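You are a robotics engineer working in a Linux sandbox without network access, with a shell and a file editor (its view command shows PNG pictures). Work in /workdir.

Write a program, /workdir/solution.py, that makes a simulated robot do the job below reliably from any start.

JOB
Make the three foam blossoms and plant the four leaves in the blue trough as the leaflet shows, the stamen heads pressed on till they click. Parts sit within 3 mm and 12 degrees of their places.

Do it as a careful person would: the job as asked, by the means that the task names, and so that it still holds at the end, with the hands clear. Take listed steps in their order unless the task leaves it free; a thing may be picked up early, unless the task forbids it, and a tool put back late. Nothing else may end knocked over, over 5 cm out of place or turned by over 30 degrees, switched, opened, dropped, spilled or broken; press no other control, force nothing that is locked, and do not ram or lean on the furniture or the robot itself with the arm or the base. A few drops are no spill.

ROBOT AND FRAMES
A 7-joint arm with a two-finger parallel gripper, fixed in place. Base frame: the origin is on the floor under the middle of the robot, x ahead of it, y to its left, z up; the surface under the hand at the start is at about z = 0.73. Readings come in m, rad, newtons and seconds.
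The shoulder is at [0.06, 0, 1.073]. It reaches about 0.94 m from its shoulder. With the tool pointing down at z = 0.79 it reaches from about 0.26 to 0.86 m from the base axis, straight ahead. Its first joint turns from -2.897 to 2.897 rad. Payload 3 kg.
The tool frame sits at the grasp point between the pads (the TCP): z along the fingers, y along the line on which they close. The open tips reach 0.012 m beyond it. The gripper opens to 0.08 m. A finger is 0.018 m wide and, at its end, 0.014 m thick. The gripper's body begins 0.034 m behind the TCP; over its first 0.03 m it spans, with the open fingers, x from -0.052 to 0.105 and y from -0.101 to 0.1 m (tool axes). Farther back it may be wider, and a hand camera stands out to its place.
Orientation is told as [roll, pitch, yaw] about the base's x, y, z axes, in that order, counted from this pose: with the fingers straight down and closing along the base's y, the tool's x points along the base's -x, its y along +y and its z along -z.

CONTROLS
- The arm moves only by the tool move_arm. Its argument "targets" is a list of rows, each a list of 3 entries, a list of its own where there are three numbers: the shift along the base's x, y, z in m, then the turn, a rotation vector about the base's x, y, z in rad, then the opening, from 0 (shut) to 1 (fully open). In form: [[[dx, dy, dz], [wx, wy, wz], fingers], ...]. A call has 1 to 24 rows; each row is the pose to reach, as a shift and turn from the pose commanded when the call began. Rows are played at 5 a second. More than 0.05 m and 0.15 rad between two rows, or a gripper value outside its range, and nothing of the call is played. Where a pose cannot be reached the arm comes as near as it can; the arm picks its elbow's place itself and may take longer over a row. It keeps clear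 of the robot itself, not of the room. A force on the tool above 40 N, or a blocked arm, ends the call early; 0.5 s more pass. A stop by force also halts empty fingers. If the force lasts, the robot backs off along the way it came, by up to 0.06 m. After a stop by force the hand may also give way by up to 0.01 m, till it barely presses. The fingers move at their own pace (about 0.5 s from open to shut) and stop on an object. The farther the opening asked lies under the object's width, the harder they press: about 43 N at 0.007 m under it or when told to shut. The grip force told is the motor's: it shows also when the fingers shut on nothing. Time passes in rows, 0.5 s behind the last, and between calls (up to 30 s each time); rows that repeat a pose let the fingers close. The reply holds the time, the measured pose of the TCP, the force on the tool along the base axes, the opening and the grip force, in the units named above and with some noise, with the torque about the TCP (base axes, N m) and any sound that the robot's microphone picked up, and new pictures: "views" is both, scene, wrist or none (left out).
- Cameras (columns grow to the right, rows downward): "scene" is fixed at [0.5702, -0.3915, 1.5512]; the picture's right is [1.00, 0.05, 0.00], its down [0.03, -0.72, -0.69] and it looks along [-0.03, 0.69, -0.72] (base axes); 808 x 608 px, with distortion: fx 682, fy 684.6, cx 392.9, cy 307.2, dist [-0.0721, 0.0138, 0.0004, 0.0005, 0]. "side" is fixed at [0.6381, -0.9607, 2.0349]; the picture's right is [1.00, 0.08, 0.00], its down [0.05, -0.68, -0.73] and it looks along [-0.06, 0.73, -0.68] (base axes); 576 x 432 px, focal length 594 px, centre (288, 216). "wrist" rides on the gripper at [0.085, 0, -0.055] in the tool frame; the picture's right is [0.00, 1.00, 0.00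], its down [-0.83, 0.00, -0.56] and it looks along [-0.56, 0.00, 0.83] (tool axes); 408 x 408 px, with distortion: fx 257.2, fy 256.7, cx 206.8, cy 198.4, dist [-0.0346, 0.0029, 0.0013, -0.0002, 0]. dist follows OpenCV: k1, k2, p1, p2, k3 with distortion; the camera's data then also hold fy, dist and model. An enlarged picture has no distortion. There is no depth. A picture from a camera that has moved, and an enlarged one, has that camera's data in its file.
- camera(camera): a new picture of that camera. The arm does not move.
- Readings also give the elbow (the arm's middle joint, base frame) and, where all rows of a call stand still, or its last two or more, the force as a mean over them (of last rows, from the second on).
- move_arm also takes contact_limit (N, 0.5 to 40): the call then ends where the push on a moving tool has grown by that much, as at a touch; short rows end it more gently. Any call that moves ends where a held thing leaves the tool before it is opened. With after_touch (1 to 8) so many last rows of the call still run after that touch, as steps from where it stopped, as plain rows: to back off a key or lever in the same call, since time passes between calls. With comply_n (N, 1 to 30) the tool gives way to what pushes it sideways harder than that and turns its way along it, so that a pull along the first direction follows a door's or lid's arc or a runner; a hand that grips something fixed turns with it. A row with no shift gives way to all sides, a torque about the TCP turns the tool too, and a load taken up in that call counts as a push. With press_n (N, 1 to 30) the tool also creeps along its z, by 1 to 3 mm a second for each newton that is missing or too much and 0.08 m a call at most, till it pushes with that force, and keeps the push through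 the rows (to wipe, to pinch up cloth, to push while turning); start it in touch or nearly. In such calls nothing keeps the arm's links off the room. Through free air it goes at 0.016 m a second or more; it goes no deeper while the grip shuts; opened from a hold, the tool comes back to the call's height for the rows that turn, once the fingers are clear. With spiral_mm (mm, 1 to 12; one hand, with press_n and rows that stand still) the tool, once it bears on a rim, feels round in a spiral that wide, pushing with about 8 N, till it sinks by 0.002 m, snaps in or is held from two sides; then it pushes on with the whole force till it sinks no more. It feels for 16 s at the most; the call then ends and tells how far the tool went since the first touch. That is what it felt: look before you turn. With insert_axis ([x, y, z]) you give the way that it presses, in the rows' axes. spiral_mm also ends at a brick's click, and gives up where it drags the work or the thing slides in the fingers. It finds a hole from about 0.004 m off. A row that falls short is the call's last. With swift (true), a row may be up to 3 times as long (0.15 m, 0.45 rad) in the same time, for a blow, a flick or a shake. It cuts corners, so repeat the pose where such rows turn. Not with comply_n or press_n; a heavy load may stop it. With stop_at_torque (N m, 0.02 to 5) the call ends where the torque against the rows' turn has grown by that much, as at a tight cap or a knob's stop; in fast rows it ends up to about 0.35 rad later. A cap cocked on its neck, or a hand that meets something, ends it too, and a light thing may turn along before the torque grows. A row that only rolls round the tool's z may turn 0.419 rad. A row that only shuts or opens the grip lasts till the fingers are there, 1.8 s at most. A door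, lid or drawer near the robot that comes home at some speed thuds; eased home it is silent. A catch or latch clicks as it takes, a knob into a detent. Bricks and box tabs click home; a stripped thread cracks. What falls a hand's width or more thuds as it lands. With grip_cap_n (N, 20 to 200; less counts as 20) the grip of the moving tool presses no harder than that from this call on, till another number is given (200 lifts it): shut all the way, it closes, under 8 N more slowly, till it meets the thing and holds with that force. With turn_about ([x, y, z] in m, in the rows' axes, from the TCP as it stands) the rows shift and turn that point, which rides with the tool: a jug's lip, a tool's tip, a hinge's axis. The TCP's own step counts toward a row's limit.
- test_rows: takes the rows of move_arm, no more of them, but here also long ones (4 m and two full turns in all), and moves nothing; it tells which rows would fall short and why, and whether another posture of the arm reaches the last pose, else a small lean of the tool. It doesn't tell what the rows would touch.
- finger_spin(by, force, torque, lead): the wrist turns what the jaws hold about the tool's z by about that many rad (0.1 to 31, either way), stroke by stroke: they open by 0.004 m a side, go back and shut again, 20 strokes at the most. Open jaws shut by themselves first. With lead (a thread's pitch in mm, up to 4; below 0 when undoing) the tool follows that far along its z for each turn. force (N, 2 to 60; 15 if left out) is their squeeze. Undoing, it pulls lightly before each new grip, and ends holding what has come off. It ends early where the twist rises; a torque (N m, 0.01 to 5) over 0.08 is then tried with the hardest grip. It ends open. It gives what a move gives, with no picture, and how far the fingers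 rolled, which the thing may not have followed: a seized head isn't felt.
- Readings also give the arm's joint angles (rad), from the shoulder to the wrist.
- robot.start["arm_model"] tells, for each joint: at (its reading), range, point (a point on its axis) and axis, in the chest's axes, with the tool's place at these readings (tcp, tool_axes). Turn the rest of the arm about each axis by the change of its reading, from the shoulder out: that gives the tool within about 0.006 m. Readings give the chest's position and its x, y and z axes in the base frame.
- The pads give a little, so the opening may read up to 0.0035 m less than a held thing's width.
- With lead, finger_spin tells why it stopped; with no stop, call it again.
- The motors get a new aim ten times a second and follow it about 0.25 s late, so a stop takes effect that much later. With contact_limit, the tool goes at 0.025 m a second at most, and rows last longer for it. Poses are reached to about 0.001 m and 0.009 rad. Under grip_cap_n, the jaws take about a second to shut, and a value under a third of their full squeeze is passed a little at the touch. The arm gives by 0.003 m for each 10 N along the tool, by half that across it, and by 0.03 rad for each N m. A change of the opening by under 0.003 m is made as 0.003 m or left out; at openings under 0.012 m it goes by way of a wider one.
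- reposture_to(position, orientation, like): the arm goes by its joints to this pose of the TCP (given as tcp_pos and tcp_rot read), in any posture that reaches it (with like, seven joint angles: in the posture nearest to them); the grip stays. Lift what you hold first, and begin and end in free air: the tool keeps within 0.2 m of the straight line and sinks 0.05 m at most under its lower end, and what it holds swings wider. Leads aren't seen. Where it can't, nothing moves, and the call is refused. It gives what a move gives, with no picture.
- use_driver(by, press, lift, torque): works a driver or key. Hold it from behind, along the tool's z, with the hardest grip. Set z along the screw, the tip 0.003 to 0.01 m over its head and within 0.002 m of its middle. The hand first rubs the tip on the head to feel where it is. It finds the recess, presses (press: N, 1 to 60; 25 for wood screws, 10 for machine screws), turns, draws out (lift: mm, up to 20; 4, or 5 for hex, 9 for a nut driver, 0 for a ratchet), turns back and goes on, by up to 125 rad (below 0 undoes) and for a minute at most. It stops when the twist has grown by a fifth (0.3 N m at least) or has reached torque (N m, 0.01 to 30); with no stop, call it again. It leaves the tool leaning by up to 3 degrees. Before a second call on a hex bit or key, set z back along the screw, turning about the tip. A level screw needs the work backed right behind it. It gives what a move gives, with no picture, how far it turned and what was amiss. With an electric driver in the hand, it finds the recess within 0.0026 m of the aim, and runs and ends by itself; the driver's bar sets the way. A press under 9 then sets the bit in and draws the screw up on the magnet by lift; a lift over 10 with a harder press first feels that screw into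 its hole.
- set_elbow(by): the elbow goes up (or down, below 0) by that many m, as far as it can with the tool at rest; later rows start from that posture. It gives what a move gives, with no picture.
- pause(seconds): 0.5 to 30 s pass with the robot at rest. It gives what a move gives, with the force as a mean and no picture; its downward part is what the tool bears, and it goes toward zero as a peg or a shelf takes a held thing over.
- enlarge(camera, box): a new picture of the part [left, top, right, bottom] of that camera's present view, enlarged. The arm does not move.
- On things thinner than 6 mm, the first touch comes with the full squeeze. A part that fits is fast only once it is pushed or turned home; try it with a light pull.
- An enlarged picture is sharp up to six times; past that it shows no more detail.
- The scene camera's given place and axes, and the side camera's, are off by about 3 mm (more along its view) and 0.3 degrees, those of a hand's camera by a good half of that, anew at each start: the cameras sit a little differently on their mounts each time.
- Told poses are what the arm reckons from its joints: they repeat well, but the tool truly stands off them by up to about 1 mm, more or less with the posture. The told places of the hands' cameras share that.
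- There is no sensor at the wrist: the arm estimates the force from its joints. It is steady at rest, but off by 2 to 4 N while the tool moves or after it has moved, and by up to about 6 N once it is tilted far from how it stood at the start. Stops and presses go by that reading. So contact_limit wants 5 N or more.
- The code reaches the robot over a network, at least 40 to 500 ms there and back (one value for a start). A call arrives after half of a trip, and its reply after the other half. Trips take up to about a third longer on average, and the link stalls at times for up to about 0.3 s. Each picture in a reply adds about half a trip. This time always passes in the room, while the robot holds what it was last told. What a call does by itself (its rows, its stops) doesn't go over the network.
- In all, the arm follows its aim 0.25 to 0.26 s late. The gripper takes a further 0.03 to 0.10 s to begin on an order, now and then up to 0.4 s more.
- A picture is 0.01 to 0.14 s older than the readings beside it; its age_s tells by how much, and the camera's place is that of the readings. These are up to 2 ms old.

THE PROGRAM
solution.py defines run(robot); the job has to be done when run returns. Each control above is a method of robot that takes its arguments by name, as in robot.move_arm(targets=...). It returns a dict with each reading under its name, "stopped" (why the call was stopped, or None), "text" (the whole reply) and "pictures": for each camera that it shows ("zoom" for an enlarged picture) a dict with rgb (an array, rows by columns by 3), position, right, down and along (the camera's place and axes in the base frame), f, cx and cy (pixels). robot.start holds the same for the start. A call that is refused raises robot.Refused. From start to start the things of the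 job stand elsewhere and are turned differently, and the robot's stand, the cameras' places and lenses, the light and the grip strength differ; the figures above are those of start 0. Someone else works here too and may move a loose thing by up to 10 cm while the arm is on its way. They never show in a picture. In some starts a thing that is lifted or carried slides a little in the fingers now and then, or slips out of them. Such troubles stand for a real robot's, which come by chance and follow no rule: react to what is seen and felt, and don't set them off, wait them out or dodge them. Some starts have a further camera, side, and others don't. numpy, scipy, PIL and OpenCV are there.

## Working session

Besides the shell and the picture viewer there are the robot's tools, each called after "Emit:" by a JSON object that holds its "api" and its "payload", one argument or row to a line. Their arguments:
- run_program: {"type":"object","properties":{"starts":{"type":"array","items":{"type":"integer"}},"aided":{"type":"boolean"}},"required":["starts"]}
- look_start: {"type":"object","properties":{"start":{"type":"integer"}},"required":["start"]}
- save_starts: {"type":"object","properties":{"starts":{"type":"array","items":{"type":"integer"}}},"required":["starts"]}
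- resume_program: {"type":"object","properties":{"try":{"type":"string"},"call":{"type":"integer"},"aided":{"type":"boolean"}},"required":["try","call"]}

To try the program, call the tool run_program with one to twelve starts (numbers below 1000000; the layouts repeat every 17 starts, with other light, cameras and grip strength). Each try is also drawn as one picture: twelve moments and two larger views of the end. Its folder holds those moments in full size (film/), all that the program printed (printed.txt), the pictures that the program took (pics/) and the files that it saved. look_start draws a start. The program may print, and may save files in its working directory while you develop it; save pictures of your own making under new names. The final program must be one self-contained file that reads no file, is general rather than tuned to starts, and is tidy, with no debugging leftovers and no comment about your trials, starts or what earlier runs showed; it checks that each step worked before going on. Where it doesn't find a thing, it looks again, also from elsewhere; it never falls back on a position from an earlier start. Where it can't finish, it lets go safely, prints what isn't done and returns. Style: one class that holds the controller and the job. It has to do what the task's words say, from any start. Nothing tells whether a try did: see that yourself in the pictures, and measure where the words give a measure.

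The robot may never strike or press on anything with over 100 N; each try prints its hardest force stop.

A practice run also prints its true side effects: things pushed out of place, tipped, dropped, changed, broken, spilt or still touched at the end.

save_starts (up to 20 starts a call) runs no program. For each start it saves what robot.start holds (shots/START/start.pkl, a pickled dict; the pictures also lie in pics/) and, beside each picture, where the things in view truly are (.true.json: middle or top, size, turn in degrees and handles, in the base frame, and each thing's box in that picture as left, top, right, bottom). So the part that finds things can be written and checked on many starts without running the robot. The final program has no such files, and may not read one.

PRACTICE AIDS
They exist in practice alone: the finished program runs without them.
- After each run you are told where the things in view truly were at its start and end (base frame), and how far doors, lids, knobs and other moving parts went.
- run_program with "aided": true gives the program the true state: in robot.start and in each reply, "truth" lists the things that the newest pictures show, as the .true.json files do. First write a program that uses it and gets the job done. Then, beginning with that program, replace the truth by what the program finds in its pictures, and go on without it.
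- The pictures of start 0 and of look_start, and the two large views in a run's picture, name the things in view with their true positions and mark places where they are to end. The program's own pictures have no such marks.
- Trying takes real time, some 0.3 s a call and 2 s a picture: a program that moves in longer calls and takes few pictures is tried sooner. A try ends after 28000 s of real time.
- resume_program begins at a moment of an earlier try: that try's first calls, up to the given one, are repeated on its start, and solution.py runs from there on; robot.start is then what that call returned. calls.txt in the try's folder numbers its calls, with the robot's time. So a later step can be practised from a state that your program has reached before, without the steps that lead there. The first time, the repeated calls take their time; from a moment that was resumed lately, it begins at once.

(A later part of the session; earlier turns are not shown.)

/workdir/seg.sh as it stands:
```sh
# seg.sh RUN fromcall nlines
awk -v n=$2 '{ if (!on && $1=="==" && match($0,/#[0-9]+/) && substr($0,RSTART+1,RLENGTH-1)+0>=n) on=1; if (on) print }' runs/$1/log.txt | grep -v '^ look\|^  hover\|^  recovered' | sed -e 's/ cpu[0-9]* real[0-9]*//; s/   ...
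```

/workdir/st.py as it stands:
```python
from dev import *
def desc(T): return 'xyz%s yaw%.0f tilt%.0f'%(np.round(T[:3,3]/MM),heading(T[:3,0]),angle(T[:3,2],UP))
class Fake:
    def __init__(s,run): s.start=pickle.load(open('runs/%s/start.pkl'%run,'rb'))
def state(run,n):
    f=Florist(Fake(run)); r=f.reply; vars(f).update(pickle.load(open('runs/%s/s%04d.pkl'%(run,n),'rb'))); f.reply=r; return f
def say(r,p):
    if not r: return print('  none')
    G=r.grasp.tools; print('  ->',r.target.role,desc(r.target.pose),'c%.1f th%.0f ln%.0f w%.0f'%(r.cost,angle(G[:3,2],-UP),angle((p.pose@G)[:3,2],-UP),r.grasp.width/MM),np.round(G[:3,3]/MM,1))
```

```bash
cd /workdir && cat dbg.py; ls runs/062_start121 runs/062_start121/pics | head -60; cat mont.py
```

```text
import pickle,sys,time,traceback,os
np.set_printoptions(precision=4,suppress=True,linewidth=170)
cv2.setNumThreads(1)
_log=open('log.txt','w'); _t0=time.time(); _n=[0]; _last={}
def log(*a): print(*a,file=_log,flush=True)
def desc(T): return 'xyz%s yaw%.1f tilt%.1f'%(np.round(T[:3,3]/MM,1),heading(T[:3,0]),angle(T[:3,2],UP))
def pack(v):
    d=dict(vars(v)); d.pop('lab'); d.pop('owner',0); d['depth0']=cv2.imencode('.png',np.minimum(d.pop('depth')*1e4,65000).astype(np.uint16))[1]; d['rgb']=cv2.imencode('.png',v.rgb)[1]; return d
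def show(view,items,text=''):
    im=view.rgb[...,::-1].copy()
    for k,(m,T) in enumerate(items):
        for u in contour(view,m,T)[1]: cv2.circle(im,tuple(np.round(u*8).astype(int).tolist()),4,[(0,0,255),(255,0,255),(255,128,0)][k%3],-1,cv2.LINE_AA,3)
    _n[0]+=1; cv2.putText(im,'%d %s'%(_n[0],text),(2,16),0,.6,(255,255,255),2); cv2.imwrite('d%03d.jpg'%_n[0],im); pickle.dump((pack(view),[T for m,T in items]),open('d%03d.pkl'%_n[0],'wb')); return 'd%03d'%_n[0]
def state(f):
    r=f.reply; return '#%d t%.0f tcp%s ln%.0f w%.1f g%.1f F%s'%(f.robot.n,r['time_s'],np.round(f.tool[:3,3]/MM,1),angle(f.tool[:3,2],-UP),r['grip_width']/MM,r['finger_force'],np.round(f.world[:3,:3].T@r['wrist_force'],1))
def wrap(name,after=None,before=None,failed=None):
    old=getattr(Florist,name)
    def new(self,*a,**k):
        t=time.process_time()
        if before: before(self,*a,**k)
        try: r=old(self,*a,**k)
        except Trouble as e:
            if not hasattr(e,'seen'): e.seen=1; log('  !!',name,e,'|',state(self),failed(self,*a) if failed else '')
            raise
        if after: after(self,r,time.process_time()-t,*a,**k)
        return r
    setattr(Florist,name,new)
_refine=refine
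def refine(*a,**k):
    r=_refine(*a,**k); F=_last.setdefault('fits',[]); F.append(Record(**vars(r),model=a[0],views=a[2])); del F[:-60]; return r
def _snap(f,r,*a,**k): _last['view']=r
wrap('snap',_snap)
def lastfits(kind):
    F=[f for f in _last.get('fits',[]) if f.model is MODELS[kind]]; return [f for f in F if f.views[-1].rgb is F[-1].views[-1].rgb]
def bestfit(kind='trough'): return max(lastfits(kind),key=lambda f:f.fit,default=Record(fit=0,pose=np.eye(4),squash=0,views=[_last['view']]))
def showbest(kind,text):
    b=bestfit(kind); return 'fit%.2f n%d sq%.2f '%(b.fit,len(lastfits(kind)),b.squash)+' '.join(show(v,[(MODELS[kind],squashed(b.pose,v.tool[:3,1],b.squash)),(MODELS['trough'],v.screens[1][0])],text) for v in b.views)
wrap('rake',lambda f,r,t,p: log('  RAKED %.1fs'%t,desc(p.pose),state(f)))
wrap('plan',lambda f,r,t,part,slot: log(' plan none %.1fs'%t,desc(part.pose)) if not r else log(' plan %.1fs'%t,desc(part.pose),'->',r.target.role,desc(r.target.pose),'c%.1f'%r.cost,'G',np.round(r.grasp.tools[:3,3]/MM,1),'th%.0f ln%.0f w%.0f'%(angle(r.grasp.tools[:3,2],-UP),angle((part.pose@r.grasp.tools)[:3,2],-UP),r.grasp.width/MM)),failed=lambda f,p,s:desc(p.pose))
def _held(f,r,t,**k):
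    p=f.held; log('  held moved%.1f'%(r/MM),np.round(p.in_hand[:3,3]/MM,1),desc(p.pose),showbest(p.kind,'held'),state(f))
wrap('study_held',_held,failed=lambda f:showbest(f.held.kind,'held?'))
wrap('take',failed=lambda f,p,pl:showbest(p.kind,'take?'))
def _sort(f,r,t,views,point,radius):
    L=[p for p in f.loose if in_picture(views[-1],pixels(views[-1],middle_of(p)))]
    if radius==0: [show(v,[(MODELS[p.kind],p.pose) for p in L if p.sure],'look') for v in views]; return
    log(' look%d %.1fs'%(len(views),t),np.round(point/MM),' '.join('%s%s%s'%(p.kind,'' if p.sure else '?',np.round(middle_of(p)[:2]/MM).astype(int)) for p in L),[show(v,[(MODELS[p.kind],p.pose) for p in L if p.sure],'look') for v in views])
wrap('sort_out',_sort)
wrap('survey',lambda f,r,t,*a: log('survey',{k:sum(p.kind==k and p.sure for p in f.loose) for k in COLOURS},'clues',sum(not p.sure for p in f.loose)))
wrap('find_leaflet',lambda f,r,t,v: log('leaflet',f.leaflet[0]/MM))
wrap('hover',lambda f,r,t,*a: log('  hover',r.role,desc(r.pose)))
wrap('lower',lambda f,r,t,T: log('  lower',r,state(f)))
wrap('press',lambda f,r,t,*a: log('  press',f.clicks,state(f)))
wrap('review',before=lambda f,slot: log(' review',slot.name,'#%d'%f.robot.n))
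wrap('go'); wrap('put'); wrap('carry'); wrap('look')
wrap('sits_well',lambda f,r,t,p,slot,*a: log('  SITS' if r else '  !! sits badly','d%.1f a%.1f/%.1f'%(distance(p.pose,f.trough@slot.pose)/MM,*tilt_and_twist(p.kind,p.pose,f.trough@slot.pose)),desc(p.pose),showbest(p.kind,'sits')))
wrap('pick_out',before=lambda f,slot: (log('== %s cpu%.0f real%.0f'%(slot.name,time.process_time(),time.time()-_t0),state(f)),save(f)))
wrap('recover',lambda f,r,t: log('  recovered',state(f)))
wrap('travel')
wrap('wipe_off',lambda f,r,t,*a: log('  wiped',showbest('calyx','wipe'),state(f)) if distance(f.tool,_last['from'])>.002 else 0,before=lambda f,p:_last.update({'from':f.tool}))
wrap('turn_leaf',lambda f,r,t,p,d: log('  turned',r,'%.1f'%d,state(f)))
wrap('tamp',lambda f,r,t,*a: log('  tamped',state(f)))
wrap('grip',lambda f,r,t,*a: log('  grip',state(f)))
wrap('lift',lambda f,r,t: log('  lifted aside',np.round((f.tool[:2,3]-_last['from'][:2,3])/MM)) if np.linalg.norm(f.tool[:2,3]-_last['from'][:2,3])>.005 else 0,before=lambda f:_last.update({'from':f.tool}))
wrap('slack',lambda f,r,t,*a: log('  slack',np.round(r/MM,1),'fit%.2f'%bestfit().fit) if r is not None else log('  NO SLACK',np.round(bestfit().pose[:3,3]/MM,1),showbest('trough','slack')))
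wrap('follow_trough',lambda f,r,t: log('  TROUGH',desc(f.trough)))
CAP=2800
class Counted:
    def __init__(s,robot,n=0,start=None): s.r,s.n,s.Refused=robot,n,robot.Refused; s.start=start or robot.start
    def __getattr__(s,name):
        def call(**k):
            s.n+=1
            if s.n>CAP: raise Impasse('call cap')
            try: r=getattr(s.r,name)(**k)
            except s.Refused as e: log('    REFUSED',s.n,name,e,'from',np.array(getattr(s,'q',[])),'to',np.array(k.get('like',[])),np.array(k.get('position',[]))); raise
            if 'joint angles' in r: s.q=r['joint angles']
            if 'heard' in r['text']: log('    SOUND',s.n,[l for l in r['text'].split('\n') if 'heard' in l])
            if r.get('stopped'): log('    stop',s.n,r['stopped'][:90])
            return r
        return call
def save(f):
    d={k:v for k,v in vars(f).items() if k not in('robot','lens')}; d['reply']=None
    pickle.dump(d,open('s%04d.pkl'%f.robot.n,'wb'))
def restore(robot,run,n):
    st=pickle.load(open('/workdir/runs/%s/start.pkl'%run,'rb'))
    f=Florist(Counted(robot,n,st)); vars(f).update(pickle.load(open('/workdir/runs/%s/s%04d.pkl'%(run,n),'rb'))); f.note(f.robot.pause(seconds=.5)); pickle.dump(st,open('start.pkl','wb')); return f
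def fresh(robot):
    st=dict(robot.start); st['pictures']={'wrist':st['pictures']['wrist'],'scene':None}; pickle.dump(st,open('start.pkl','wb')); return Florist(Counted(robot))
def carry_on(f,kinds=("leaf","lane",*LAYERS,"head","leaf")):
    try:
        for kind in kinds: f.clear_lane() if kind=="lane" else f.complete(kind)
    except (Trouble,Impasse) as e: log('GAVE UP',e); print('GAVE UP',e)
    globals()['CAP']=1e9; f.withdraw()
    log('END',len(f.planted),state(f)); print('planted',len(f.planted))
wrap('clinging',lambda f,r,t: log('  CLINGS',r,show(_last['view'],[],'clings'),state(f)) if r else 0)
wrap('shed',lambda f,r,t: log('  shed',r,state(f)))
wrap('strip',lambda f,r,t,*a: log('  stripped',state(f),show(f.snap(apply(f.tool,UP*.008),.04),[],'strip')))
runs/062_start121:
calls.txt
d001.jpg
d001.pkl
d002.jpg
d002.pkl
d003.jpg
d003.pkl
d004.jpg
d004.pkl
d005.jpg
d005.pkl
d006.jpg
d006.pkl
d007.jpg
d007.pkl
d008.jpg
d008.pkl
d009.jpg
d009.pkl
d010.jpg
d010.pkl
d011.jpg
d011.pkl
d012.jpg
d012.pkl
d013.jpg
d013.pkl
d014.jpg
d014.pkl
d015.jpg
d015.pkl
d016.jpg
d016.pkl
d017.jpg
d017.pkl
d018.jpg
d018.pkl
d019.jpg
d019.pkl
d020.jpg
d020.pkl
d021.jpg
d021.pkl
d022.jpg
d022.pkl
d023.jpg
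d023.pkl
d024.jpg
d024.pkl
d025.jpg
d025.pkl
d026.jpg
d026.pkl
d027.jpg
d027.pkl
d028.jpg
d028.pkl
d029.jpg
d029.pkl
import sys, cv2, numpy as np
def mont(files,out,cols,scale=1.0):
    ims=[cv2.imread(f) if isinstance(f,str) else f for f in files]
    ims=[cv2.resize(i,None,fx=scale,fy=scale,interpolation=cv2.INTER_AREA if scale<1 else cv2.INTER_CUBIC) for i in ims]
    h=max(i.shape[0] for i in ims); w=max(i.shape[1] for i in ims)
    rows=(len(ims)+cols-1)//cols
    M=np.zeros((rows*h,cols*w,3),np.uint8)
    for k,i in enumerate(ims):
        M[k//cols*h:k//cols*h+i.shape[0],k%cols*w:k%cols*w+i.shape[1]]=i
    cv2.imwrite(out,M)
if __name__=='__main__':
    mont(sys.argv[4:],sys.argv[1],int(sys.argv[2]),float(sys.argv[3]))
```

```bash
cd /workdir && python3 mont.py v/a.png 4 0.8 runs/062_start121/d00[1-4].jpg runs/062_start121/d097.jpg runs/062_start121/d100.jpg runs/062_start121/d114.jpg runs/062_start121/d117.jpg; cat src/c_view.py src/h_parts.py; grep -n "def foreground" -A32 src/*.py | cut -d- -f2- | head -60
```

```text
# ---------------------------------------------------------------- pictures

def make_view(picture):
    """A picture as a pinhole view, with its colours in Lab."""
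    rgb = np.ascontiguousarray(picture["rgb"])
    focal = np.array([picture["f"], picture.get("fy", picture["f"])], float)
    centre = np.array([picture["cx"], picture["cy"]], float) - 0.5
    if "dist" in picture:
        matrix = np.array([[focal[0], 0, centre[0]], [0, focal[1], centre[1]], [0, 0, 1]])
        maps = cv2.initUndistortRectifyMap(matrix, np.array(picture["dist"], float), None, matrix,
                                           rgb.shape[1::-1], cv2.CV_32FC1)
        rgb = cv2.remap(rgb, *maps, cv2.INTER_CUBIC, borderMode=cv2.BORDER_REPLICATE)
    axes = Rotation.from_matrix(np.column_stack([picture[k] for k in ("right", "down", "along")])).as_matrix()
    told = pose(picture["position"], axes)
    lab = cv2.cvtColor(cv2.GaussianBlur(rgb.astype(np.float32) / 255, (0, 0), 0.7), cv2.COLOR_RGB2Lab)
    return Record(rgb=rgb, lab=lab, focal=focal, centre=centre, told=told, eye=told, size=np.array(rgb.shape[1::-1]),
                  screens=[], depth=np.full(rgb.shape[:2], 9, np.float32))


def pixels(view, points, eye=None):
    eye = view.eye if eye is None else eye
    local = (np.asarray(points, float) - eye[:3, 3]) @ eye[:3, :3]
    return local[..., :2] / np.maximum(local[..., 2:], 1e-3) * view.focal + view.centre


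def rays(view, uv):
    flat = (np.asarray(uv, float) - view.centre) / view.focal
    return unit(np.concatenate([flat, np.ones_like(flat[..., :1])], -1) @ view.eye[:3, :3].T)


def at_height(view, uv, z):
    ray = rays(view, uv)
    return view.eye[:3, 3] + ray * (z - view.eye[2, 3]) / np.minimum(ray[..., 2:], -1e-3)


def sample(image, uv):
    flat = np.asarray(uv, np.float32).reshape(-1, 2)
    padded = np.resize(flat, (len(flat) // 512 + 1, 512, 2))
    values = cv2.remap(image, padded, None, cv2.INTER_LINEAR, borderMode=cv2.BORDER_REPLICATE)
    return values.reshape(-1, *image.shape[2:])[:len(flat)].reshape(*np.shape(uv)[:-1], *image.shape[2:])


def in_picture(view, uv, margin=2):
    return np.all((uv >= margin) & (uv <= view.size - 1 - margin), -1)


def in_sight(view, points):
    """Whether each point lies in the picture, with no known part and no screen (a pose and boxes) before it."""
    uv = pixels(view, points)
    seen = in_picture(view, uv) & (sample(view.depth, uv) > np.linalg.norm(points - view.eye[:3, 3], axis=-1))
    for T, solids in view.screens:
        seen &= ~screened(apply(inverse(T), view.eye[:3, 3]), apply(inverse(T), points), solids)
    return seen


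def silhouette(view, model, T):
    mask = np.zeros(view.rgb.shape[:2], np.uint8)
    uv = np.clip(pixels(view, apply(T, model.vertices)), -2000, 3000)
    for triangle in np.round(uv[model.faces] * 8).astype(np.int32):
        cv2.fillConvexPoly(mask, triangle, 1, shift=3)
    return mask


def behind(view, parts):
    """The view, told which of these parts shows at each pixel (from 1 on) and how far it is."""
    image = np.full((*view.rgb.shape[:2], 2), (9, 0), np.float32)
    corners = [apply(part.pose, MODELS[part.kind].vertices)[MODELS[part.kind].faces] for part in parts]
    owner = np.repeat(np.arange(len(parts)) + 1.0, [len(each) for each in corners])
    corners = np.concatenate([np.zeros((0, 3, 3))] + corners)
    uv, far = np.clip(pixels(view, corners), -2000, 3000), np.linalg.norm(corners - view.eye[:3, 3], axis=2).max(1)
    shown = np.flatnonzero(in_picture(view, uv, -20).any(1))
    for k in shown[np.argsort(-far[shown])]:
        cv2.fillConvexPoly(image, np.round(uv[k] * 8).astype(np.int32), (far[k], owner[k]), shift=3)
    return Record(**{**vars(view), "depth": cv2.erode(image[..., 0], np.ones((9, 9))),
                     "owner": image[..., 1].astype(int)})


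def contour(view, model, T):
    """The model's sample points that show as edges: their numbers, pixels and normals in the picture."""
    eye = apply(inverse(T), view.eye[:3, 3])
    corners = model.vertices[model.faces] - eye
    facing = np.sum(model.normals * corners[:, 0], 1) < 0
    index = np.flatnonzero(model.sharp | (facing[model.beside[:, 0]] != facing[model.beside[:, 1]]))
    points = apply(T, model.points[index])
    uv, keep = pixels(view, points), in_sight(view, points)
    index, uv = index[keep], uv[keep]
    sight = model.points[index] - eye
    walls = np.cross(corners, np.roll(corners, 1, 1))
    volume = np.sum(walls[:, 0] * corners[:, 1], 1)
    weights = np.einsum("pk,fck->cpf", sight, walls / np.where(np.abs(volume) < 1e-18, 1e-18, volume)[:, None, None],
                        optimize=True)
    nearer = 1 + 0.5 * MM / np.linalg.norm(sight, axis=1, keepdims=True)
    hidden = np.any((weights.min(0) > 1e-4) & (weights.sum(0) > nearer), 1)
    index, uv = index[~hidden], uv[~hidden]
    along = unit(pixels(view, apply(T, model.points[index] + model.tangents[index] * 1e-4)) - uv)
    return index, uv, np.column_stack([along[:, 1], -along[:, 0]])


def nearest_edges(view, uv, normals, reach):
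    """How far along each normal the best colour edge lies (pixels), and how strong it is."""
    reach = int(np.ceil(reach))
    steps = np.arange(-reach - 2, reach + 3)
    line = uv[:, None] + steps[None, :, None] * normals[:, None]
    side = normals[:, None, ::-1] * [1.2, -1.2]
    colours = (sample(view.lab, line - side) + sample(view.lab, line) + sample(view.lab, line + side)) / 3
    slope = np.linalg.norm((colours[:, 2:] - colours[:, :-2]) * [0.7, 1, 1], axis=2)
    middle = slope[:, 1:-1]
    peaks = (middle >= slope[:, :-2]) & (middle >= slope[:, 2:])
    merit = peaks * np.sqrt(middle) * np.exp(-0.5 * (steps[2:-2] / (0.6 * reach)) ** 2)
    best, rows = merit.argmax(1), np.arange(len(uv))
    before, peak, after = slope[rows, best], slope[rows, best + 1], slope[rows, best + 2]
    fraction = 0.5 * (before - after) / np.minimum(before - 2 * peak + after, -1e-6)
    return best - reach + np.clip(fraction, -0.5, 0.5), peak * peaks[rows, best]


# ---------------------------------------------------------------- telling parts from what they lie on

BACKDROP_TINTS = np.array([(0.2, -0.32), (0.06, 0.03), (0.23, -0.26), (-0.06, 0.04), (0.04, -0.03)])


def backdrop(view):
    """What each pixel would show without the parts: 0 hidden or unknown, 1 wood, 2 mat, 3 soil, 4 trough, 5 floor."""
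    uv = np.dstack(np.meshgrid(*[np.arange(0.5, n, 2) for n in view.size]))
    eye, bench, mat, soil = view.eye[:3, 3], *[at_height(view, uv, box[2, 1]) for box in (BENCH, MAT, TROUGH)]
    label = np.where(bench[..., 1] < BENCH_FRONT, 5, 1)
    label[box_gap(mat, MAT) < 1e-6] = 2
    label[screened(eye, bench, ROOM[3:4] + [-MM, MM])] = 1
    to_trough = inverse(view.screens[1][0])
    label[screened(apply(to_trough, eye), apply(to_trough, bench), ROOM[2:3] + [-MM, MM])] = 4
    label[box_gap(apply(to_trough, soil) * [1, 1, 0] - 0.01 * UP, TROUGH) < -4.2 * MM] = 3
    for T, solids in (view.screens[-1], (np.eye(4), ROOM[4:])):
        label[screened(apply(inverse(T), eye), apply(inverse(T), bench), solids + [-3 * MM, 3 * MM])] = 0
    label[np.abs(bench[..., 0] + 0.02) > 0.592] = 0
    return cv2.resize(label.astype(np.uint8), tuple(view.size), interpolation=cv2.INTER_NEAREST)


def hand_mask(view):
    mask, (T, solids) = np.zeros(view.rgb.shape[:2], np.uint8), view.screens[0]
    for box in solids[:2 * len(FINGER)] + [-2 * MM, 2 * MM]:
        cv2.fillConvexPoly(mask, cv2.convexHull(pixels(view, apply(T, box_corners(box))).astype(np.int32)), 1)
    return mask > 0


def tints(view):
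    """Red and blue against green, as logarithms: these change little with shade."""
    logs = np.log(cv2.GaussianBlur(view.rgb.astype(np.float32), (0, 0), 0.9) + 6)
    return logs[..., ::2] - logs[..., 1:2]


def foreground(view):
    """The pixels that differ from the backdrop, and those of which nothing can be told."""
    label, tint, green = backdrop(view), tints(view), view.rgb[..., 1].astype(np.float32)
    grain = np.linalg.norm(at_height(view, view.centre, MAT[2, 1]) - view.eye[:3, 3]) / view.focal[0] / MM
    blind = (label == 0) | hand_mask(view)
    odd, borders = np.full(label.shape, 9.0), np.zeros(label.shape)
    for k, usual in enumerate(BACKDROP_TINTS, 1):
        plain = (label == k) & (np.linalg.norm(tint - usual, axis=2) < 0.22) & ~blind & (view.owner == 0)
        typical = np.median(np.vstack([tint[plain], np.tile(usual, (200, 1))]), 0)
        way = typical - usual
        share = np.clip((tint - usual) @ way / (way @ way + 1e-6), 0.6 * (np.linalg.norm(way) < 0.09), 1)
        differs = np.linalg.norm(tint - usual - share[..., None] * way, axis=2)
        if k == 1:
            paler = cv2.morphologyEx(cv2.blur(view.rgb[..., 2], (3, 3)), cv2.MORPH_TOPHAT, disc(11 / grain)) > 18
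            differs = np.where(view.rgb[..., 0] > 250,
                               np.maximum(paler & (tint[..., 1] > -0.2), -0.36 - tint[..., 1]), differs)
        if k == 2 and plain.any():
            differs[green > 2.3 * np.median(green[plain])] = 1
        near = cv2.dilate((label == k).astype(np.uint8), disc(2.5 / grain)) > 0
        odd, borders = np.where(near, np.minimum(odd, differs), odd), borders + near
    mask = ((odd > np.where(borders > 1, 0.17, 0.12)) & ~blind).astype(np.uint8)
    mask = cv2.morphologyEx(mask, cv2.MORPH_OPEN, disc(0.7 / grain))
    return cv2.morphologyEx(mask, cv2.MORPH_CLOSE, disc(1.0 / grain)) > 0, blind


def disc(radius):
    return cv2.getStructuringElement(cv2.MORPH_ELLIPSE, (2 * max(1, int(round(radius))) + 1,) * 2)
src/h_parts.py:37:def foreground(view):
38-    """The pixels that differ from the backdrop, and those of which nothing can be told."""
39-    label, tint, green = backdrop(view), tints(view), view.rgb[..., 1].astype(np.float32)
40-    grain = np.linalg.norm(at_height(view, view.centre, MAT[2, 1]) - view.eye[:3, 3]) / view.focal[0] / MM
41-    blind = (label == 0) | hand_mask(view)
42-    odd, borders = np.full(label.shape, 9.0), np.zeros(label.shape)
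43-    for k, usual in enumerate(BACKDROP_TINTS, 1):
44-        plain = (label == k) & (np.linalg.norm(tint - usual, axis=2) < 0.22) & ~blind & (view.owner == 0)
45-        typical = np.median(np.vstack([tint[plain], np.tile(usual, (200, 1))]), 0)
46-        way = typical - usual
47-        share = np.clip((tint - usual) @ way / (way @ way + 1e-6), 0.6 * (np.linalg.norm(way) < 0.09), 1)
48-        differs = np.linalg.norm(tint - usual - share[..., None] * way, axis=2)
49-        if k == 1:
50-            paler = cv2.morphologyEx(cv2.blur(view.rgb[..., 2], (3, 3)), cv2.MORPH_TOPHAT, disc(11 / grain)) > 18
51-            differs = np.where(view.rgb[..., 0] > 250,
52-                               np.maximum(paler & (tint[..., 1] > -0.2), -0.36 - tint[..., 1]), differs)
53-        if k == 2 and plain.any():
54-            differs[green > 2.3 * np.median(green[plain])] = 1
55-        near = cv2.dilate((label == k).astype(np.uint8), disc(2.5 / grain)) > 0
56-        odd, borders = np.where(near, np.minimum(odd, differs), odd), borders + near
57-    mask = ((odd > np.where(borders > 1, 0.17, 0.12)) & ~blind).astype(np.uint8)
58-    mask = cv2.morphologyEx(mask, cv2.MORPH_OPEN, disc(0.7 / grain))
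59-    return cv2.morphologyEx(mask, cv2.MORPH_CLOSE, disc(1.0 / grain)) > 0, blind
60-
61-
62-def disc(radius):
63-    return cv2.getStructuringElement(cv2.MORPH_ELLIPSE, (2 * max(1, int(round(radius))) + 1,) * 2)
```

View /workdir/v/a.png

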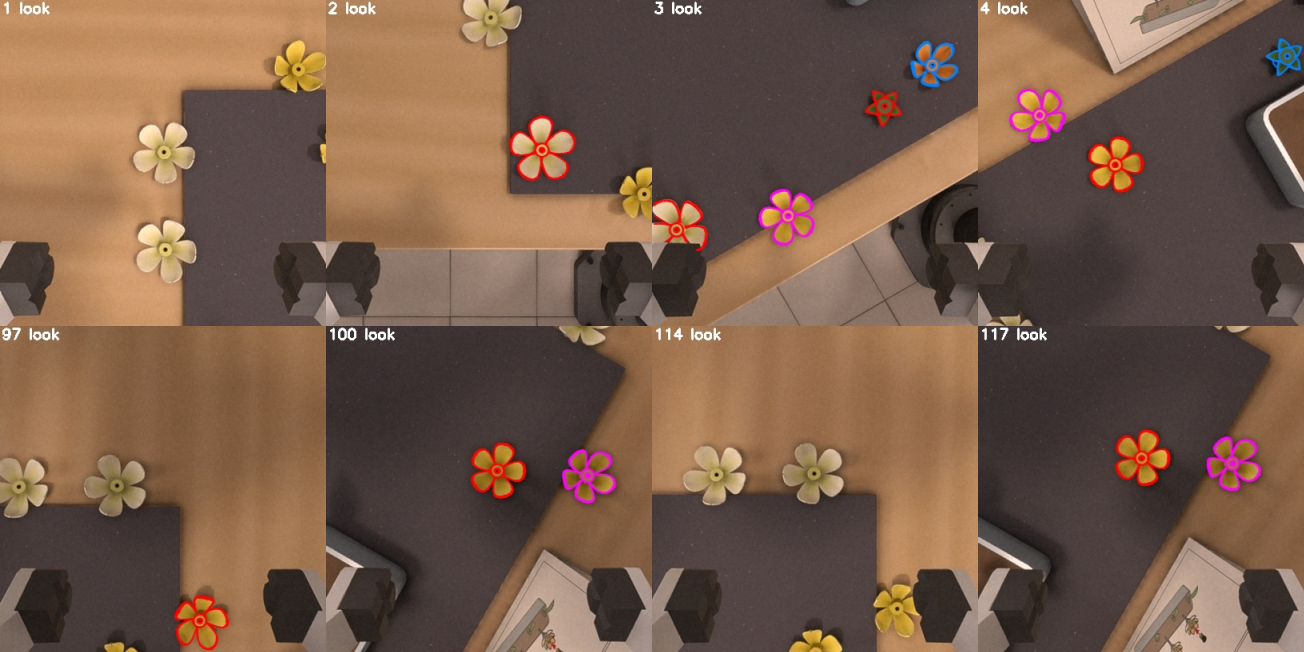

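```bash
cd /workdir && cat q5.py | head -30; cat off5.py | head -60; ls runs | wc -l; du -sh runs
```

```text
from st import *
f=state('055_start102',1094)
p=[q for q in f.loose if q.kind=='large'][0]; sh=f.arm.points[0]
out=unit((p.pose[:3,3]-sh)*[1,1,0]); P0=p.pose.copy()
class Done(Exception): pass
def go(goal,q):
    C=apply(shifted(goal,-UP*.026),np.concatenate([box_corners(b) for b in finger_boxes(.08)[[0,3]]])); 
    print('  low corners',np.round((C[np.argsort(C[:,2])[:4]]-p.pose[:3,3])/MM).tolist(),'lean%.0f'%angle(goal[:3,2],-UP),q.round(2)); raise Done
f.setbacks=lambda p:3; f.go=go; f.set_fingers=lambda *a:0
for d in (-.03,0,.014,.05,.2):
    p.pose=shifted(P0,out*d); t=time.time(); print('R%.3f'%np.linalg.norm((p.pose[:3,3]-sh)[:2]),out)
    try: f.rake(p)
    except Done: pass
    except Trouble as e: print(e)
    print('  %.1fs'%(time.time()-t))
from off import *
import resource
print('base',resource.getrusage(0).ru_maxrss//1024)
for s in (0,4,9):
    f=florist(s)
    for p in f.loose:
        if p.kind in('leaf','head'):
            t=time.time(); slot=[q for q in make_slots() if q.kind==p.kind][0]
            r=f.plan(p,slot); print(s,p.kind,len(f.possible(p,GRASPS[p.kind]).cost),len(f.targets(slot,p)),'%.1fs'%(time.time()-t),resource.getrusage(0).ru_maxrss//1024)
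193
17G	runs
```

```bash
cd /workdir && sh seg.sh 062_start126 730 110
```

```text
== calyx of blossom 3 #734 ln29 w44.1 g0.1 F[0.1 -0.2 2.6]
 plan 0.3s xyz[-209. 92.1 -40.3] yaw-36.9 tilt0.6 -> home xyz[95. 22. 31.5] yaw0.0 tilt0.0 c0.2 G [-0.8 0.6 15.2] th0 ln1 w33
 grip #756 ln1 w30.4 g1.3 F[-1.6 -0.8 0.6]
 held moved0.9 [0.6 -0.1 14.7] xyz[-209.5 91.4 5.6] yaw-37.8 tilt0.2 fit0.80 n35 d096 #760 ln1 w30.4 g1.5 F[-1.9 -0.8 0.8]
 held moved0.3 [0.6 -0.1 14.7] xyz[95.4 21.9 79.4] yaw-0.7 tilt0.5 fit0.80 n35 d097 #766 ln0 w30.4 g2.1 F[-1.2 -0.8 0.8]
 slack [-0. 0. -0.3] fit0.96
 held moved3.0 [-0.6 0.3 15.1] xyz[94.7 22. 64.4] yaw1.1 tilt7.7 fit0.83 n35 d098 #772 ln0 w30.4 g1.5 F[-0.3 -1. 1.1]
 held moved2.7 [0.3 -0.2 14.5] xyz[94.7 22.3 62. ] yaw-0.8 tilt1.7 fit0.80 n35 d099 #774 ln1 w30.4 g1.4 F[0.6 -1.1 0.9]
 held moved0.9 [0.7 0.1 14.5] xyz[94.4 22.2 79.1] yaw0.3 tilt0.5 fit0.77 n35 d100 #776 ln1 w30.4 g1.6 F[-1.1 -0.9 -0.1]
 lower False #776 ln1 w30.4 g1.6 F[-1.1 -0.9 -0.1]
 held moved0.2 [0.7 -0. 14.5] xyz[94.3 22.1 79. ] yaw0.3 tilt0.5 fit0.79 n35 d101 #779 ln1 w30.4 g2.0 F[-1.8 -1.5 0.5]
 slack [-0.1 0. -0.4] fit0.95
 held moved3.3 [-0.6 0.5 14.9] xyz[94.1 21.6 65.1] yaw1.6 tilt8.4 fit0.80 n35 d102 #784 ln1 w30.4 g2.1 F[-0.7 -0.1 1.2]
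 held moved0.6 [-0.5 0.2 15. ] xyz[94.7 22.1 78.2] yaw1.0 tilt8.0 fit0.82 n35 d103 #786 ln1 w30.4 g1.9 F[-1.7 -0.1 -0.7]
 lower False #786 ln1 w30.4 g1.9 F[-1.7 -0.1 -0.7]
 held moved0.1 [-0.5 0.2 15. ] xyz[95.7 22. 79.4] yaw0.4 tilt0.2 fit0.82 n35 d104 #791 ln7 w30.4 g2.1 F[-0.4 -0.3 1. ]
 slack [0.2 0.1 -0.4] fit0.95
 stop 797  5: the held thing left the tool
 held moved3.2 [0.7 0.2 14. ] xyz[95.5 22.3 66.5] yaw-1.8 tilt7.6 fit0.78 n35 d105 #799 ln7 w30.4 g2.3 F[-2. -1.6 0.6]
 held moved0.2 [0.7 0. 14. ] xyz[95.1 21.4 79.3] yaw-1.6 tilt8.0 fit0.78 n35 d106 #801 ln7 w30.4 g1.6 F[-1.8 -0.1 -0.1]
 lower False #801 ln7 w30.4 g1.6 F[-1.8 -0.1 -0.1]
 held moved0.3 [0.7 0.1 14. ] xyz[95.8 21.4 78.6] yaw0.7 tilt0.7 fit0.77 n35 d107 #806 ln1 w30.4 g1.9 F[-2.3 0.4 1.8]
 slack [0.2 0.1 -0.4] fit0.96
 held moved4.9 [-1.3 0.8 14. ] xyz[95.2 22. 65.4] yaw0.7 tilt13.3 fit0.82 n35 sq0.01 d108 #813 ln1 w30.1 g1.6 F[-1.3 -1.6 0.1]
 held moved0.3 [-1.3 0.7 14. ] xyz[95.6 20.7 78.2] yaw0.5 tilt13.0 fit0.76 n35 d109 #815 ln1 w30.4 g1.8 F[-2.1 0.1 0. ]
 lower False #815 ln1 w30.4 g1.8 F[-2.1 0.1 0. ]
 held moved0.4 [-1.3 0.7 14. ] xyz[94.9 21.9 79.5] yaw-0.3 tilt1.6 fit0.76 n35 d110 #820 ln12 w30.4 g1.4 F[-1.1 -0.1 -0.1]
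 slack [-0.1 0. -0.3] fit0.96
 held moved3.2 [-0.3 0.9 12.7] xyz[96.3 22.2 67.8] yaw1.3 tilt7.6 fit0.72 n35 sq0.01 d111 #827 ln12 w30.1 g1.6 F[-2.5 -0.6 1.3]
 held moved1.3 [0.3 1.3 12.2] xyz[96.6 21.1 79.4] yaw-0.6 tilt7.3 fit0.75 n35 d112 #829 ln12 w30.4 g1.8 F[-1.4 0.4 -0.8]
 lower False #829 ln12 w30.4 g1.8 F[-1.4 0.4 -0.8]
 held moved0.3 [0.3 1. 12.1] xyz[95.8 21.6 79.4] yaw-0.5 tilt0.2 fit0.73 n35 d113 #834 ln8 w30.4 g1.3 F[-1.6 0.4 1.7]
 slack [-0. -0. -0.3] fit0.93
 held moved7.8 [2.6 -0.1 7.9] xyz[96.1 21.6 69.9] yaw-0.9 tilt13.4 fit0.62 n35 sq0.01 d114 #841 ln8 w30.1 g0.9 F[-1.1 1.9 2.4]
 held moved2.5 [2.9 0.8 8.9] xyz[97.3 18.5 82.8] yaw3.0 tilt16.6 fit0.73 n35 sq0.01 d115 #843 ln7 w30.1 g2.0 F[-1.7 -0.4 0.3]
 lower False #843 ln7 w30.1 g2.0 F[-1.7 -0.4 0.3]
 held moved0.4 [3.1 0.7 8.8] xyz[96.3 22.1 80. ] yaw0.2 tilt0.8 fit0.72 n35 d116 #848 ln14 w30.4 g1.7 F[-1.1 -1. 1.7]
 slack [0.1 0.1 0.1] fit0.97
 held moved3.0 [2.4 -0.2 6.2] xyz[98.3 20.4 69.8] yaw0.8 tilt0.6 fit0.59 n35 d117 #855 ln15 w30.4 g1.7 F[1.6 2. 4. ]
 !! study_held the calyx can't be made out in the fingers | #857 ln15 w30.4 g2.0 F[1. 3.1 2. ] fit0.48 n35 d118
== calyx of blossom 3 #866 ln34 w53.6 g0.1 F[-0.3 0.6 -0.2]
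 plan 0.8s xyz[134.1 24.7 11.1] yaw81.9 tilt179.4 -> rest xyz[269.9 -60.1 -26.9] yaw-98.1 tilt179.4 c24.2 G [0.2 0.5 -1.9] th172 ln9 w33
 grip #889 ln8 w29.4 g2.3 F[-2.1 -0.3 1.2]
 held moved1.1 [0.2 0.4 2.9] xyz[134.6 24.6 56. ] yaw81.7 tilt177.7 fit0.88 n35 sq0.05 d122 #893 ln8 w29.4 g2.7 F[-2.1 -0.6 1.8]
 held moved0.1 [0.3 0.3 2.9] xyz[269.9 -60.7 -18.7] yaw82.2 tilt179.6 fit0.88 n1 sq0.05 d123 #898 ln11 w29.4 g2.7 F[-1.7 -0.4 1.2]
 lower True #903 ln11 w29.4 g2.4 F[-2.5 -0.8 2.2]
== calyx of blossom 3 #906 ln11 w39.5 g0.0 F[-1.2 -0.2 0.4]
 plan 0.7s xyz[269.3 -60.3 -28.8] yaw8.9 tilt179.7 -> rest xyz[270.1 20. -27. ] yaw8.9 tilt179.7 c23.9 G [0.9 -0.1 -2. ] th171 ln9 w33
 grip #924 ln9 w29.4 g2.8 F[-1.6 -0.1 2.1]
 held moved1.0 [0.4 0.2 2.7] xyz[269.3 -59.8 15.5] yaw10.2 tilt177.7 fit0.88 n35 sq0.04 d126 #928 ln8 w29.4 g2.7 F[-2.5 -0.1 2. ]
 held moved1.2 [-0.2 0.2 3.1] xyz[270.9 20. -18.4] yaw7.4 tilt179.0 fit0.89 n12 sq0.04 d127 #933 ln10 w29.4 g2.9 F[-2.5 -0.3 0.6]
 lower True #938 ln10 w29.4 g2.8 F[-2.2 -0.6 1.7]
== calyx of blossom 3 #941 ln10 w39.2 g0.1 F[-1.3 -0.3 2. ]
 plan 0.8s xyz[269.4 19.9 -28.8] yaw9.0 tilt179.6 -> rest xyz[269.9 -60.1 -27. ] yaw-111.0 tilt179.6 c23.5 G [0.1 -0.7 -2.2] th171 ln9 w33
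 grip #962 ln8 w29.0 g2.8 F[-2.1 0.2 1.1]
 held moved0.6 [0.1 -0.1 3.3] xyz[269.3 19.4 15.4] yaw8.3 tilt177.8 fit0.88 n1 sq0.06 d130 #966 ln8 w29.0 g2.5 F[-1.8 -0.4 0.4]
 held moved0.2 [0. -0.1 3.3] xyz[270.2 -60.4 -19.2] yaw-50.6 tilt179.1 fit0.89 n1 sq0.06 d131 #971 ln10 w29.0 g3.1 F[-1.9 -0.2 1.9]
 lower True #973 ln10 w29.0 g2.4 F[-2.1 -0.8 2.1]
== calyx of blossom 3 #984 ln34 w39.2 g0.0 F[-3.4 -1. 1. ]
 plan 0.8s xyz[270.5 -60.3 -29. ] yaw-123.2 tilt179.5 -> rest xyz[269.9 20.2 -26.9] yaw116.8 tilt179.5 c23.0 G [-0.2 0.9 -1.3] th180 ln0 w33
 grip #1003 ln0 w29.4 g1.8 F[-1.6 -0.4 1.6]
 held moved0.5 [1. 0.1 1.1] xyz[270.1 -60.3 16.2] yaw-122.5 tilt178.5 fit0.89 n35 sq0.05 d136 #1007 ln0 w29.4 g2.7 F[-0.8 -0.6 -0.5]
 held moved0.1 [0.9 0.2 1.1] xyz[270.3 19.3 -18.2] yaw-122.9 tilt179.4 fit0.87 n1 sq0.05 d137 #1012 ln1 w29.4 g2.3 F[-2.3 -0.3 1.9]
 lower True #1014 ln1 w29.4 g2.7 F[-1.8 0.2 1.8]
== calyx of blossom 3 #1017 ln1 w39.5 g0.0 F[-0.9 -0.8 0.3]
 plan 0.7s xyz[270.2 19.6 -28.8] yaw20.7 tilt179.8 -> rest xyz[269.9 -59.9 -27. ] yaw140.7 tilt179.8 c24.0 G [0.5 -2.1 -1.4] th180 ln0 w33
 grip #1039 ln0 w29.0 g2.6 F[-1.6 0.3 1. ]
 held moved0.8 [2.7 0. 1.6] xyz[270.4 20. 17.2] yaw21.3 tilt177.9 fit0.87 n35 sq0.06 d140 #1043 ln0 w29.0 g2.8 F[-1.6 0.8 0.5]
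 held moved0.2 [2.7 -0. 1.6] xyz[271.3 -61.4 -17.9] yaw-38.8 tilt179.5 fit0.88 n1 sq0.06 d141 #1048 ln2 w29.0 g3.5 F[-1.6 -1.1 1.3]
 lower True #1051 ln2 w29.0 g2.6 F[-0.8 -0.3 2.9]
== calyx of blossom 3 #1054 ln2 w39.2 g0.1 F[-1.1 -0.3 0.7]
 plan 0.8s xyz[269.7 -60.6 -28.5] yaw-40.1 tilt179.3 -> rest xyz[290.1 -0.2 -26.9] yaw-40.1 tilt179.3 c22.9 G [1.6 4.4 -2.1] th171 ln9 w32
 grip #1074 ln9 w26.9 g0.1 F[-1.8 -0.1 2.1]
 !! study_held the calyx is not in the fingers | #1077 ln9 w26.9 g0.1 F[-1.2 0.8 0.8] fit0.99 n1 d144
== calyx of blossom 3 #1083 ln34 w47.9 g0.0 F[-3. -2.3 0.2]
 plan 0.8s xyz[268.3 -58.8 -28.8] yaw175.1 tilt179.8 -> rest xyz[289.9 -0.2 -27. ] yaw-124.9 tilt179.8 c21.9 G [-0.7 -0.7 -2. ] th171 ln9 w33
 grip #1099 ln9 w29.0 g3.2 F[-1.6 -0.6 1.6]
 held moved0.9 [0.9 0.2 3.2] xyz[268.3 -58.5 16.6] yaw174.1 tilt177.6 fit0.86 n1 sq0.05 d148 #1103 ln9 w29.0 g3.3 F[-2. 0. 0.8]
 held moved0.6 [0.7 0.3 3. ] xyz[289.6 -0.2 -17.8] yaw174.4 tilt178.6 fit0.89 n5 sq0.05 d149 #1108 ln11 w29.0 g2.8 F[-1.2 0.1 2.1]
 lower True #1110 ln9 w29.0 g2.4 F[-0.9 -0.8 2.4]
== calyx of blossom 3 #1121 ln34 w39.2 g0.0 F[-2.5 0.6 2.9]
 plan 0.9s xyz[290.5 -0. -28.7] yaw-39.2 tilt179.4 -> rest xyz[290. -59.9 -26.9] yaw140.8 tilt179.4 c22.9 G [2.2 -6.4 -1.7] th172 ln9 w33
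 stop 1144  5: the held thing left the tool
 grip #1145 ln8 w29.4 g2.2 F[-0.1 -0.5 2.9]
 held moved0.7 [-6.7 0.3 1.3] xyz[290.5 0.3 16.7] yaw-39.0 tilt178.8 fit0.92 n1 sq0.05 d154 #1149 ln8 w29.4 g2.5 F[-1.1 -0.4 -0.1]
 held moved0.2 [-6.8 0.3 1.3] xyz[290.2 -59.8 -17.8] yaw-39.6 tilt178.9 fit0.87 n1 sq0.05 d155 #1152 ln10 w29.4 g3.1 F[0.3 -0.8 0.9]
 lower True #1155 ln10 w29.4 g2.4 F[-0.3 -0.6 2.1]
== calyx of blossom 3 #1158 ln10 w39.5 g0.0 F[-0.1 -0.3 1.3]
 plan 0.9s xyz[290.1 -60.5 -28.9] yaw32.7 tilt179.2 -> rest xyz[270.1 20. -26.9] yaw32.7 tilt179.2 c23.5 G [0.4 -2.3 -1.4] th179 ln0 w33
 grip #1174 ln0 w29.4 g2.3 F[-0.8 0. 2.3]
 held moved0.7 [2.3 -0.2 1. ] xyz[290.1 -60.1 16.2] yaw34.6 tilt178.0 fit0.86 n1 sq0.05 d158 #1178 ln0 w29.4 g2.1 F[-0.9 -0.8 0.3]
 stop 1181 the held thing left the tool
 !! travel the calyx is not in the fingers | #1182 ln1 w28.3 g0.0 F[-0.7 -0.1 1.4] 
== calyx of blossom 3 #1188 ln34 w49.3 g0.0 F[-1.6 0.4 -0.1]
 plan 0.7s xyz[271.3 17.2 -29.4] yaw38.6 tilt179.4 -> rest xyz[270.1 -60. -26.9] yaw38.6 tilt179.4 c23.3 G [-0.3 0.7 -1.4] th179 ln0 w33
 grip #1208 ln0 w29.4 g3.1 F[-1.7 -0.1 1.3]
 held moved0.8 [-0.4 0.1 1.4] xyz[271.3 16.8 15.8] yaw39.7 tilt177.8 fit0.87 n1 sq0.05 d162 #1212 ln0 w29.4 g2.5 F[-0.6 0.6 0.4]
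 held moved0.2 [-0.4 0. 1.4] xyz[269.7 -59.7 -18.7] yaw-22.0 tilt179.3 fit0.85 n35 sq0.05 d163 #1217 ln2 w29.4 g2.5 F[-1.2 0.1 1.9]
 lower True #1222 ln2 w29.4 g2.1 F[-1.6 -0.4 2.3]
== calyx of blossom 3 #1225 ln2 w39.2 g0.1 F[-1.1 -0.4 -0.4]
 plan 0.8s xyz[270.2 -60.8 -28.8] yaw-21.9 tilt179.3 -> rest xyz[270. 19.8 -26.9] yaw-81.9 tilt179.3 c17.6 G [2.9 -9.3 -2.1] th172 ln9 w33
 grip #1245 ln8 w29.4 g2.4 F[-1.1 -0.8 1.3]
 held moved1.0 [-10. -0.1 0.8] xyz[271.4 -60.7 16.5] yaw-22.4 tilt177.4 fit0.89 n11 sq0.06 d166 #1249 ln8 w29.0 g3.3 F[-0.7 0.3 1.7]
 held moved0.0 [-10. -0.1 0.8] xyz[270.1 19.6 -17.6] yaw-21.8 tilt179.1 fit0.89 n1 sq0.06 d167 #1252 ln12 w29.0 g2.7 F[-0.5 0.6 1.6]
 lower True #1257 ln11 w29.0 g3.0 F[-0.7 0.3 1.6]
== calyx of blossom 3 #1268 ln34 w38.8 g0.0 F[-0.4 0.8 2.1]
 plan 0.8s xyz[270.6 19.7 -28.8] yaw-22.2 tilt179.6 -> rest xyz[270. -59.8 -27. ] yaw97.8 tilt179.6 c20.5 G [-0.3 0.8 -1.4] th180 ln0 w33
 grip #1292 ln0 w29.4 g2.0 F[0.4 -0.8 1.8]
 held moved0.7 [-0.9 -0. 1.8] xyz[269.9 20.2 16.1] yaw-22.2 tilt177.9 fit0.87 n1 sq0.05 d172 #1296 ln0 w29.4 g2.5 F[-1.3 -0.3 -0.4]
 held moved0.1 [-0.9 -0. 1.7] xyz[270.8 -60.1 -18.3] yaw-22.0 tilt179.3 fit0.87 n1 sq0.05 d173 #1301 ln2 w29.4 g2.2 F[-1.8 -0.6 2.6]
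```

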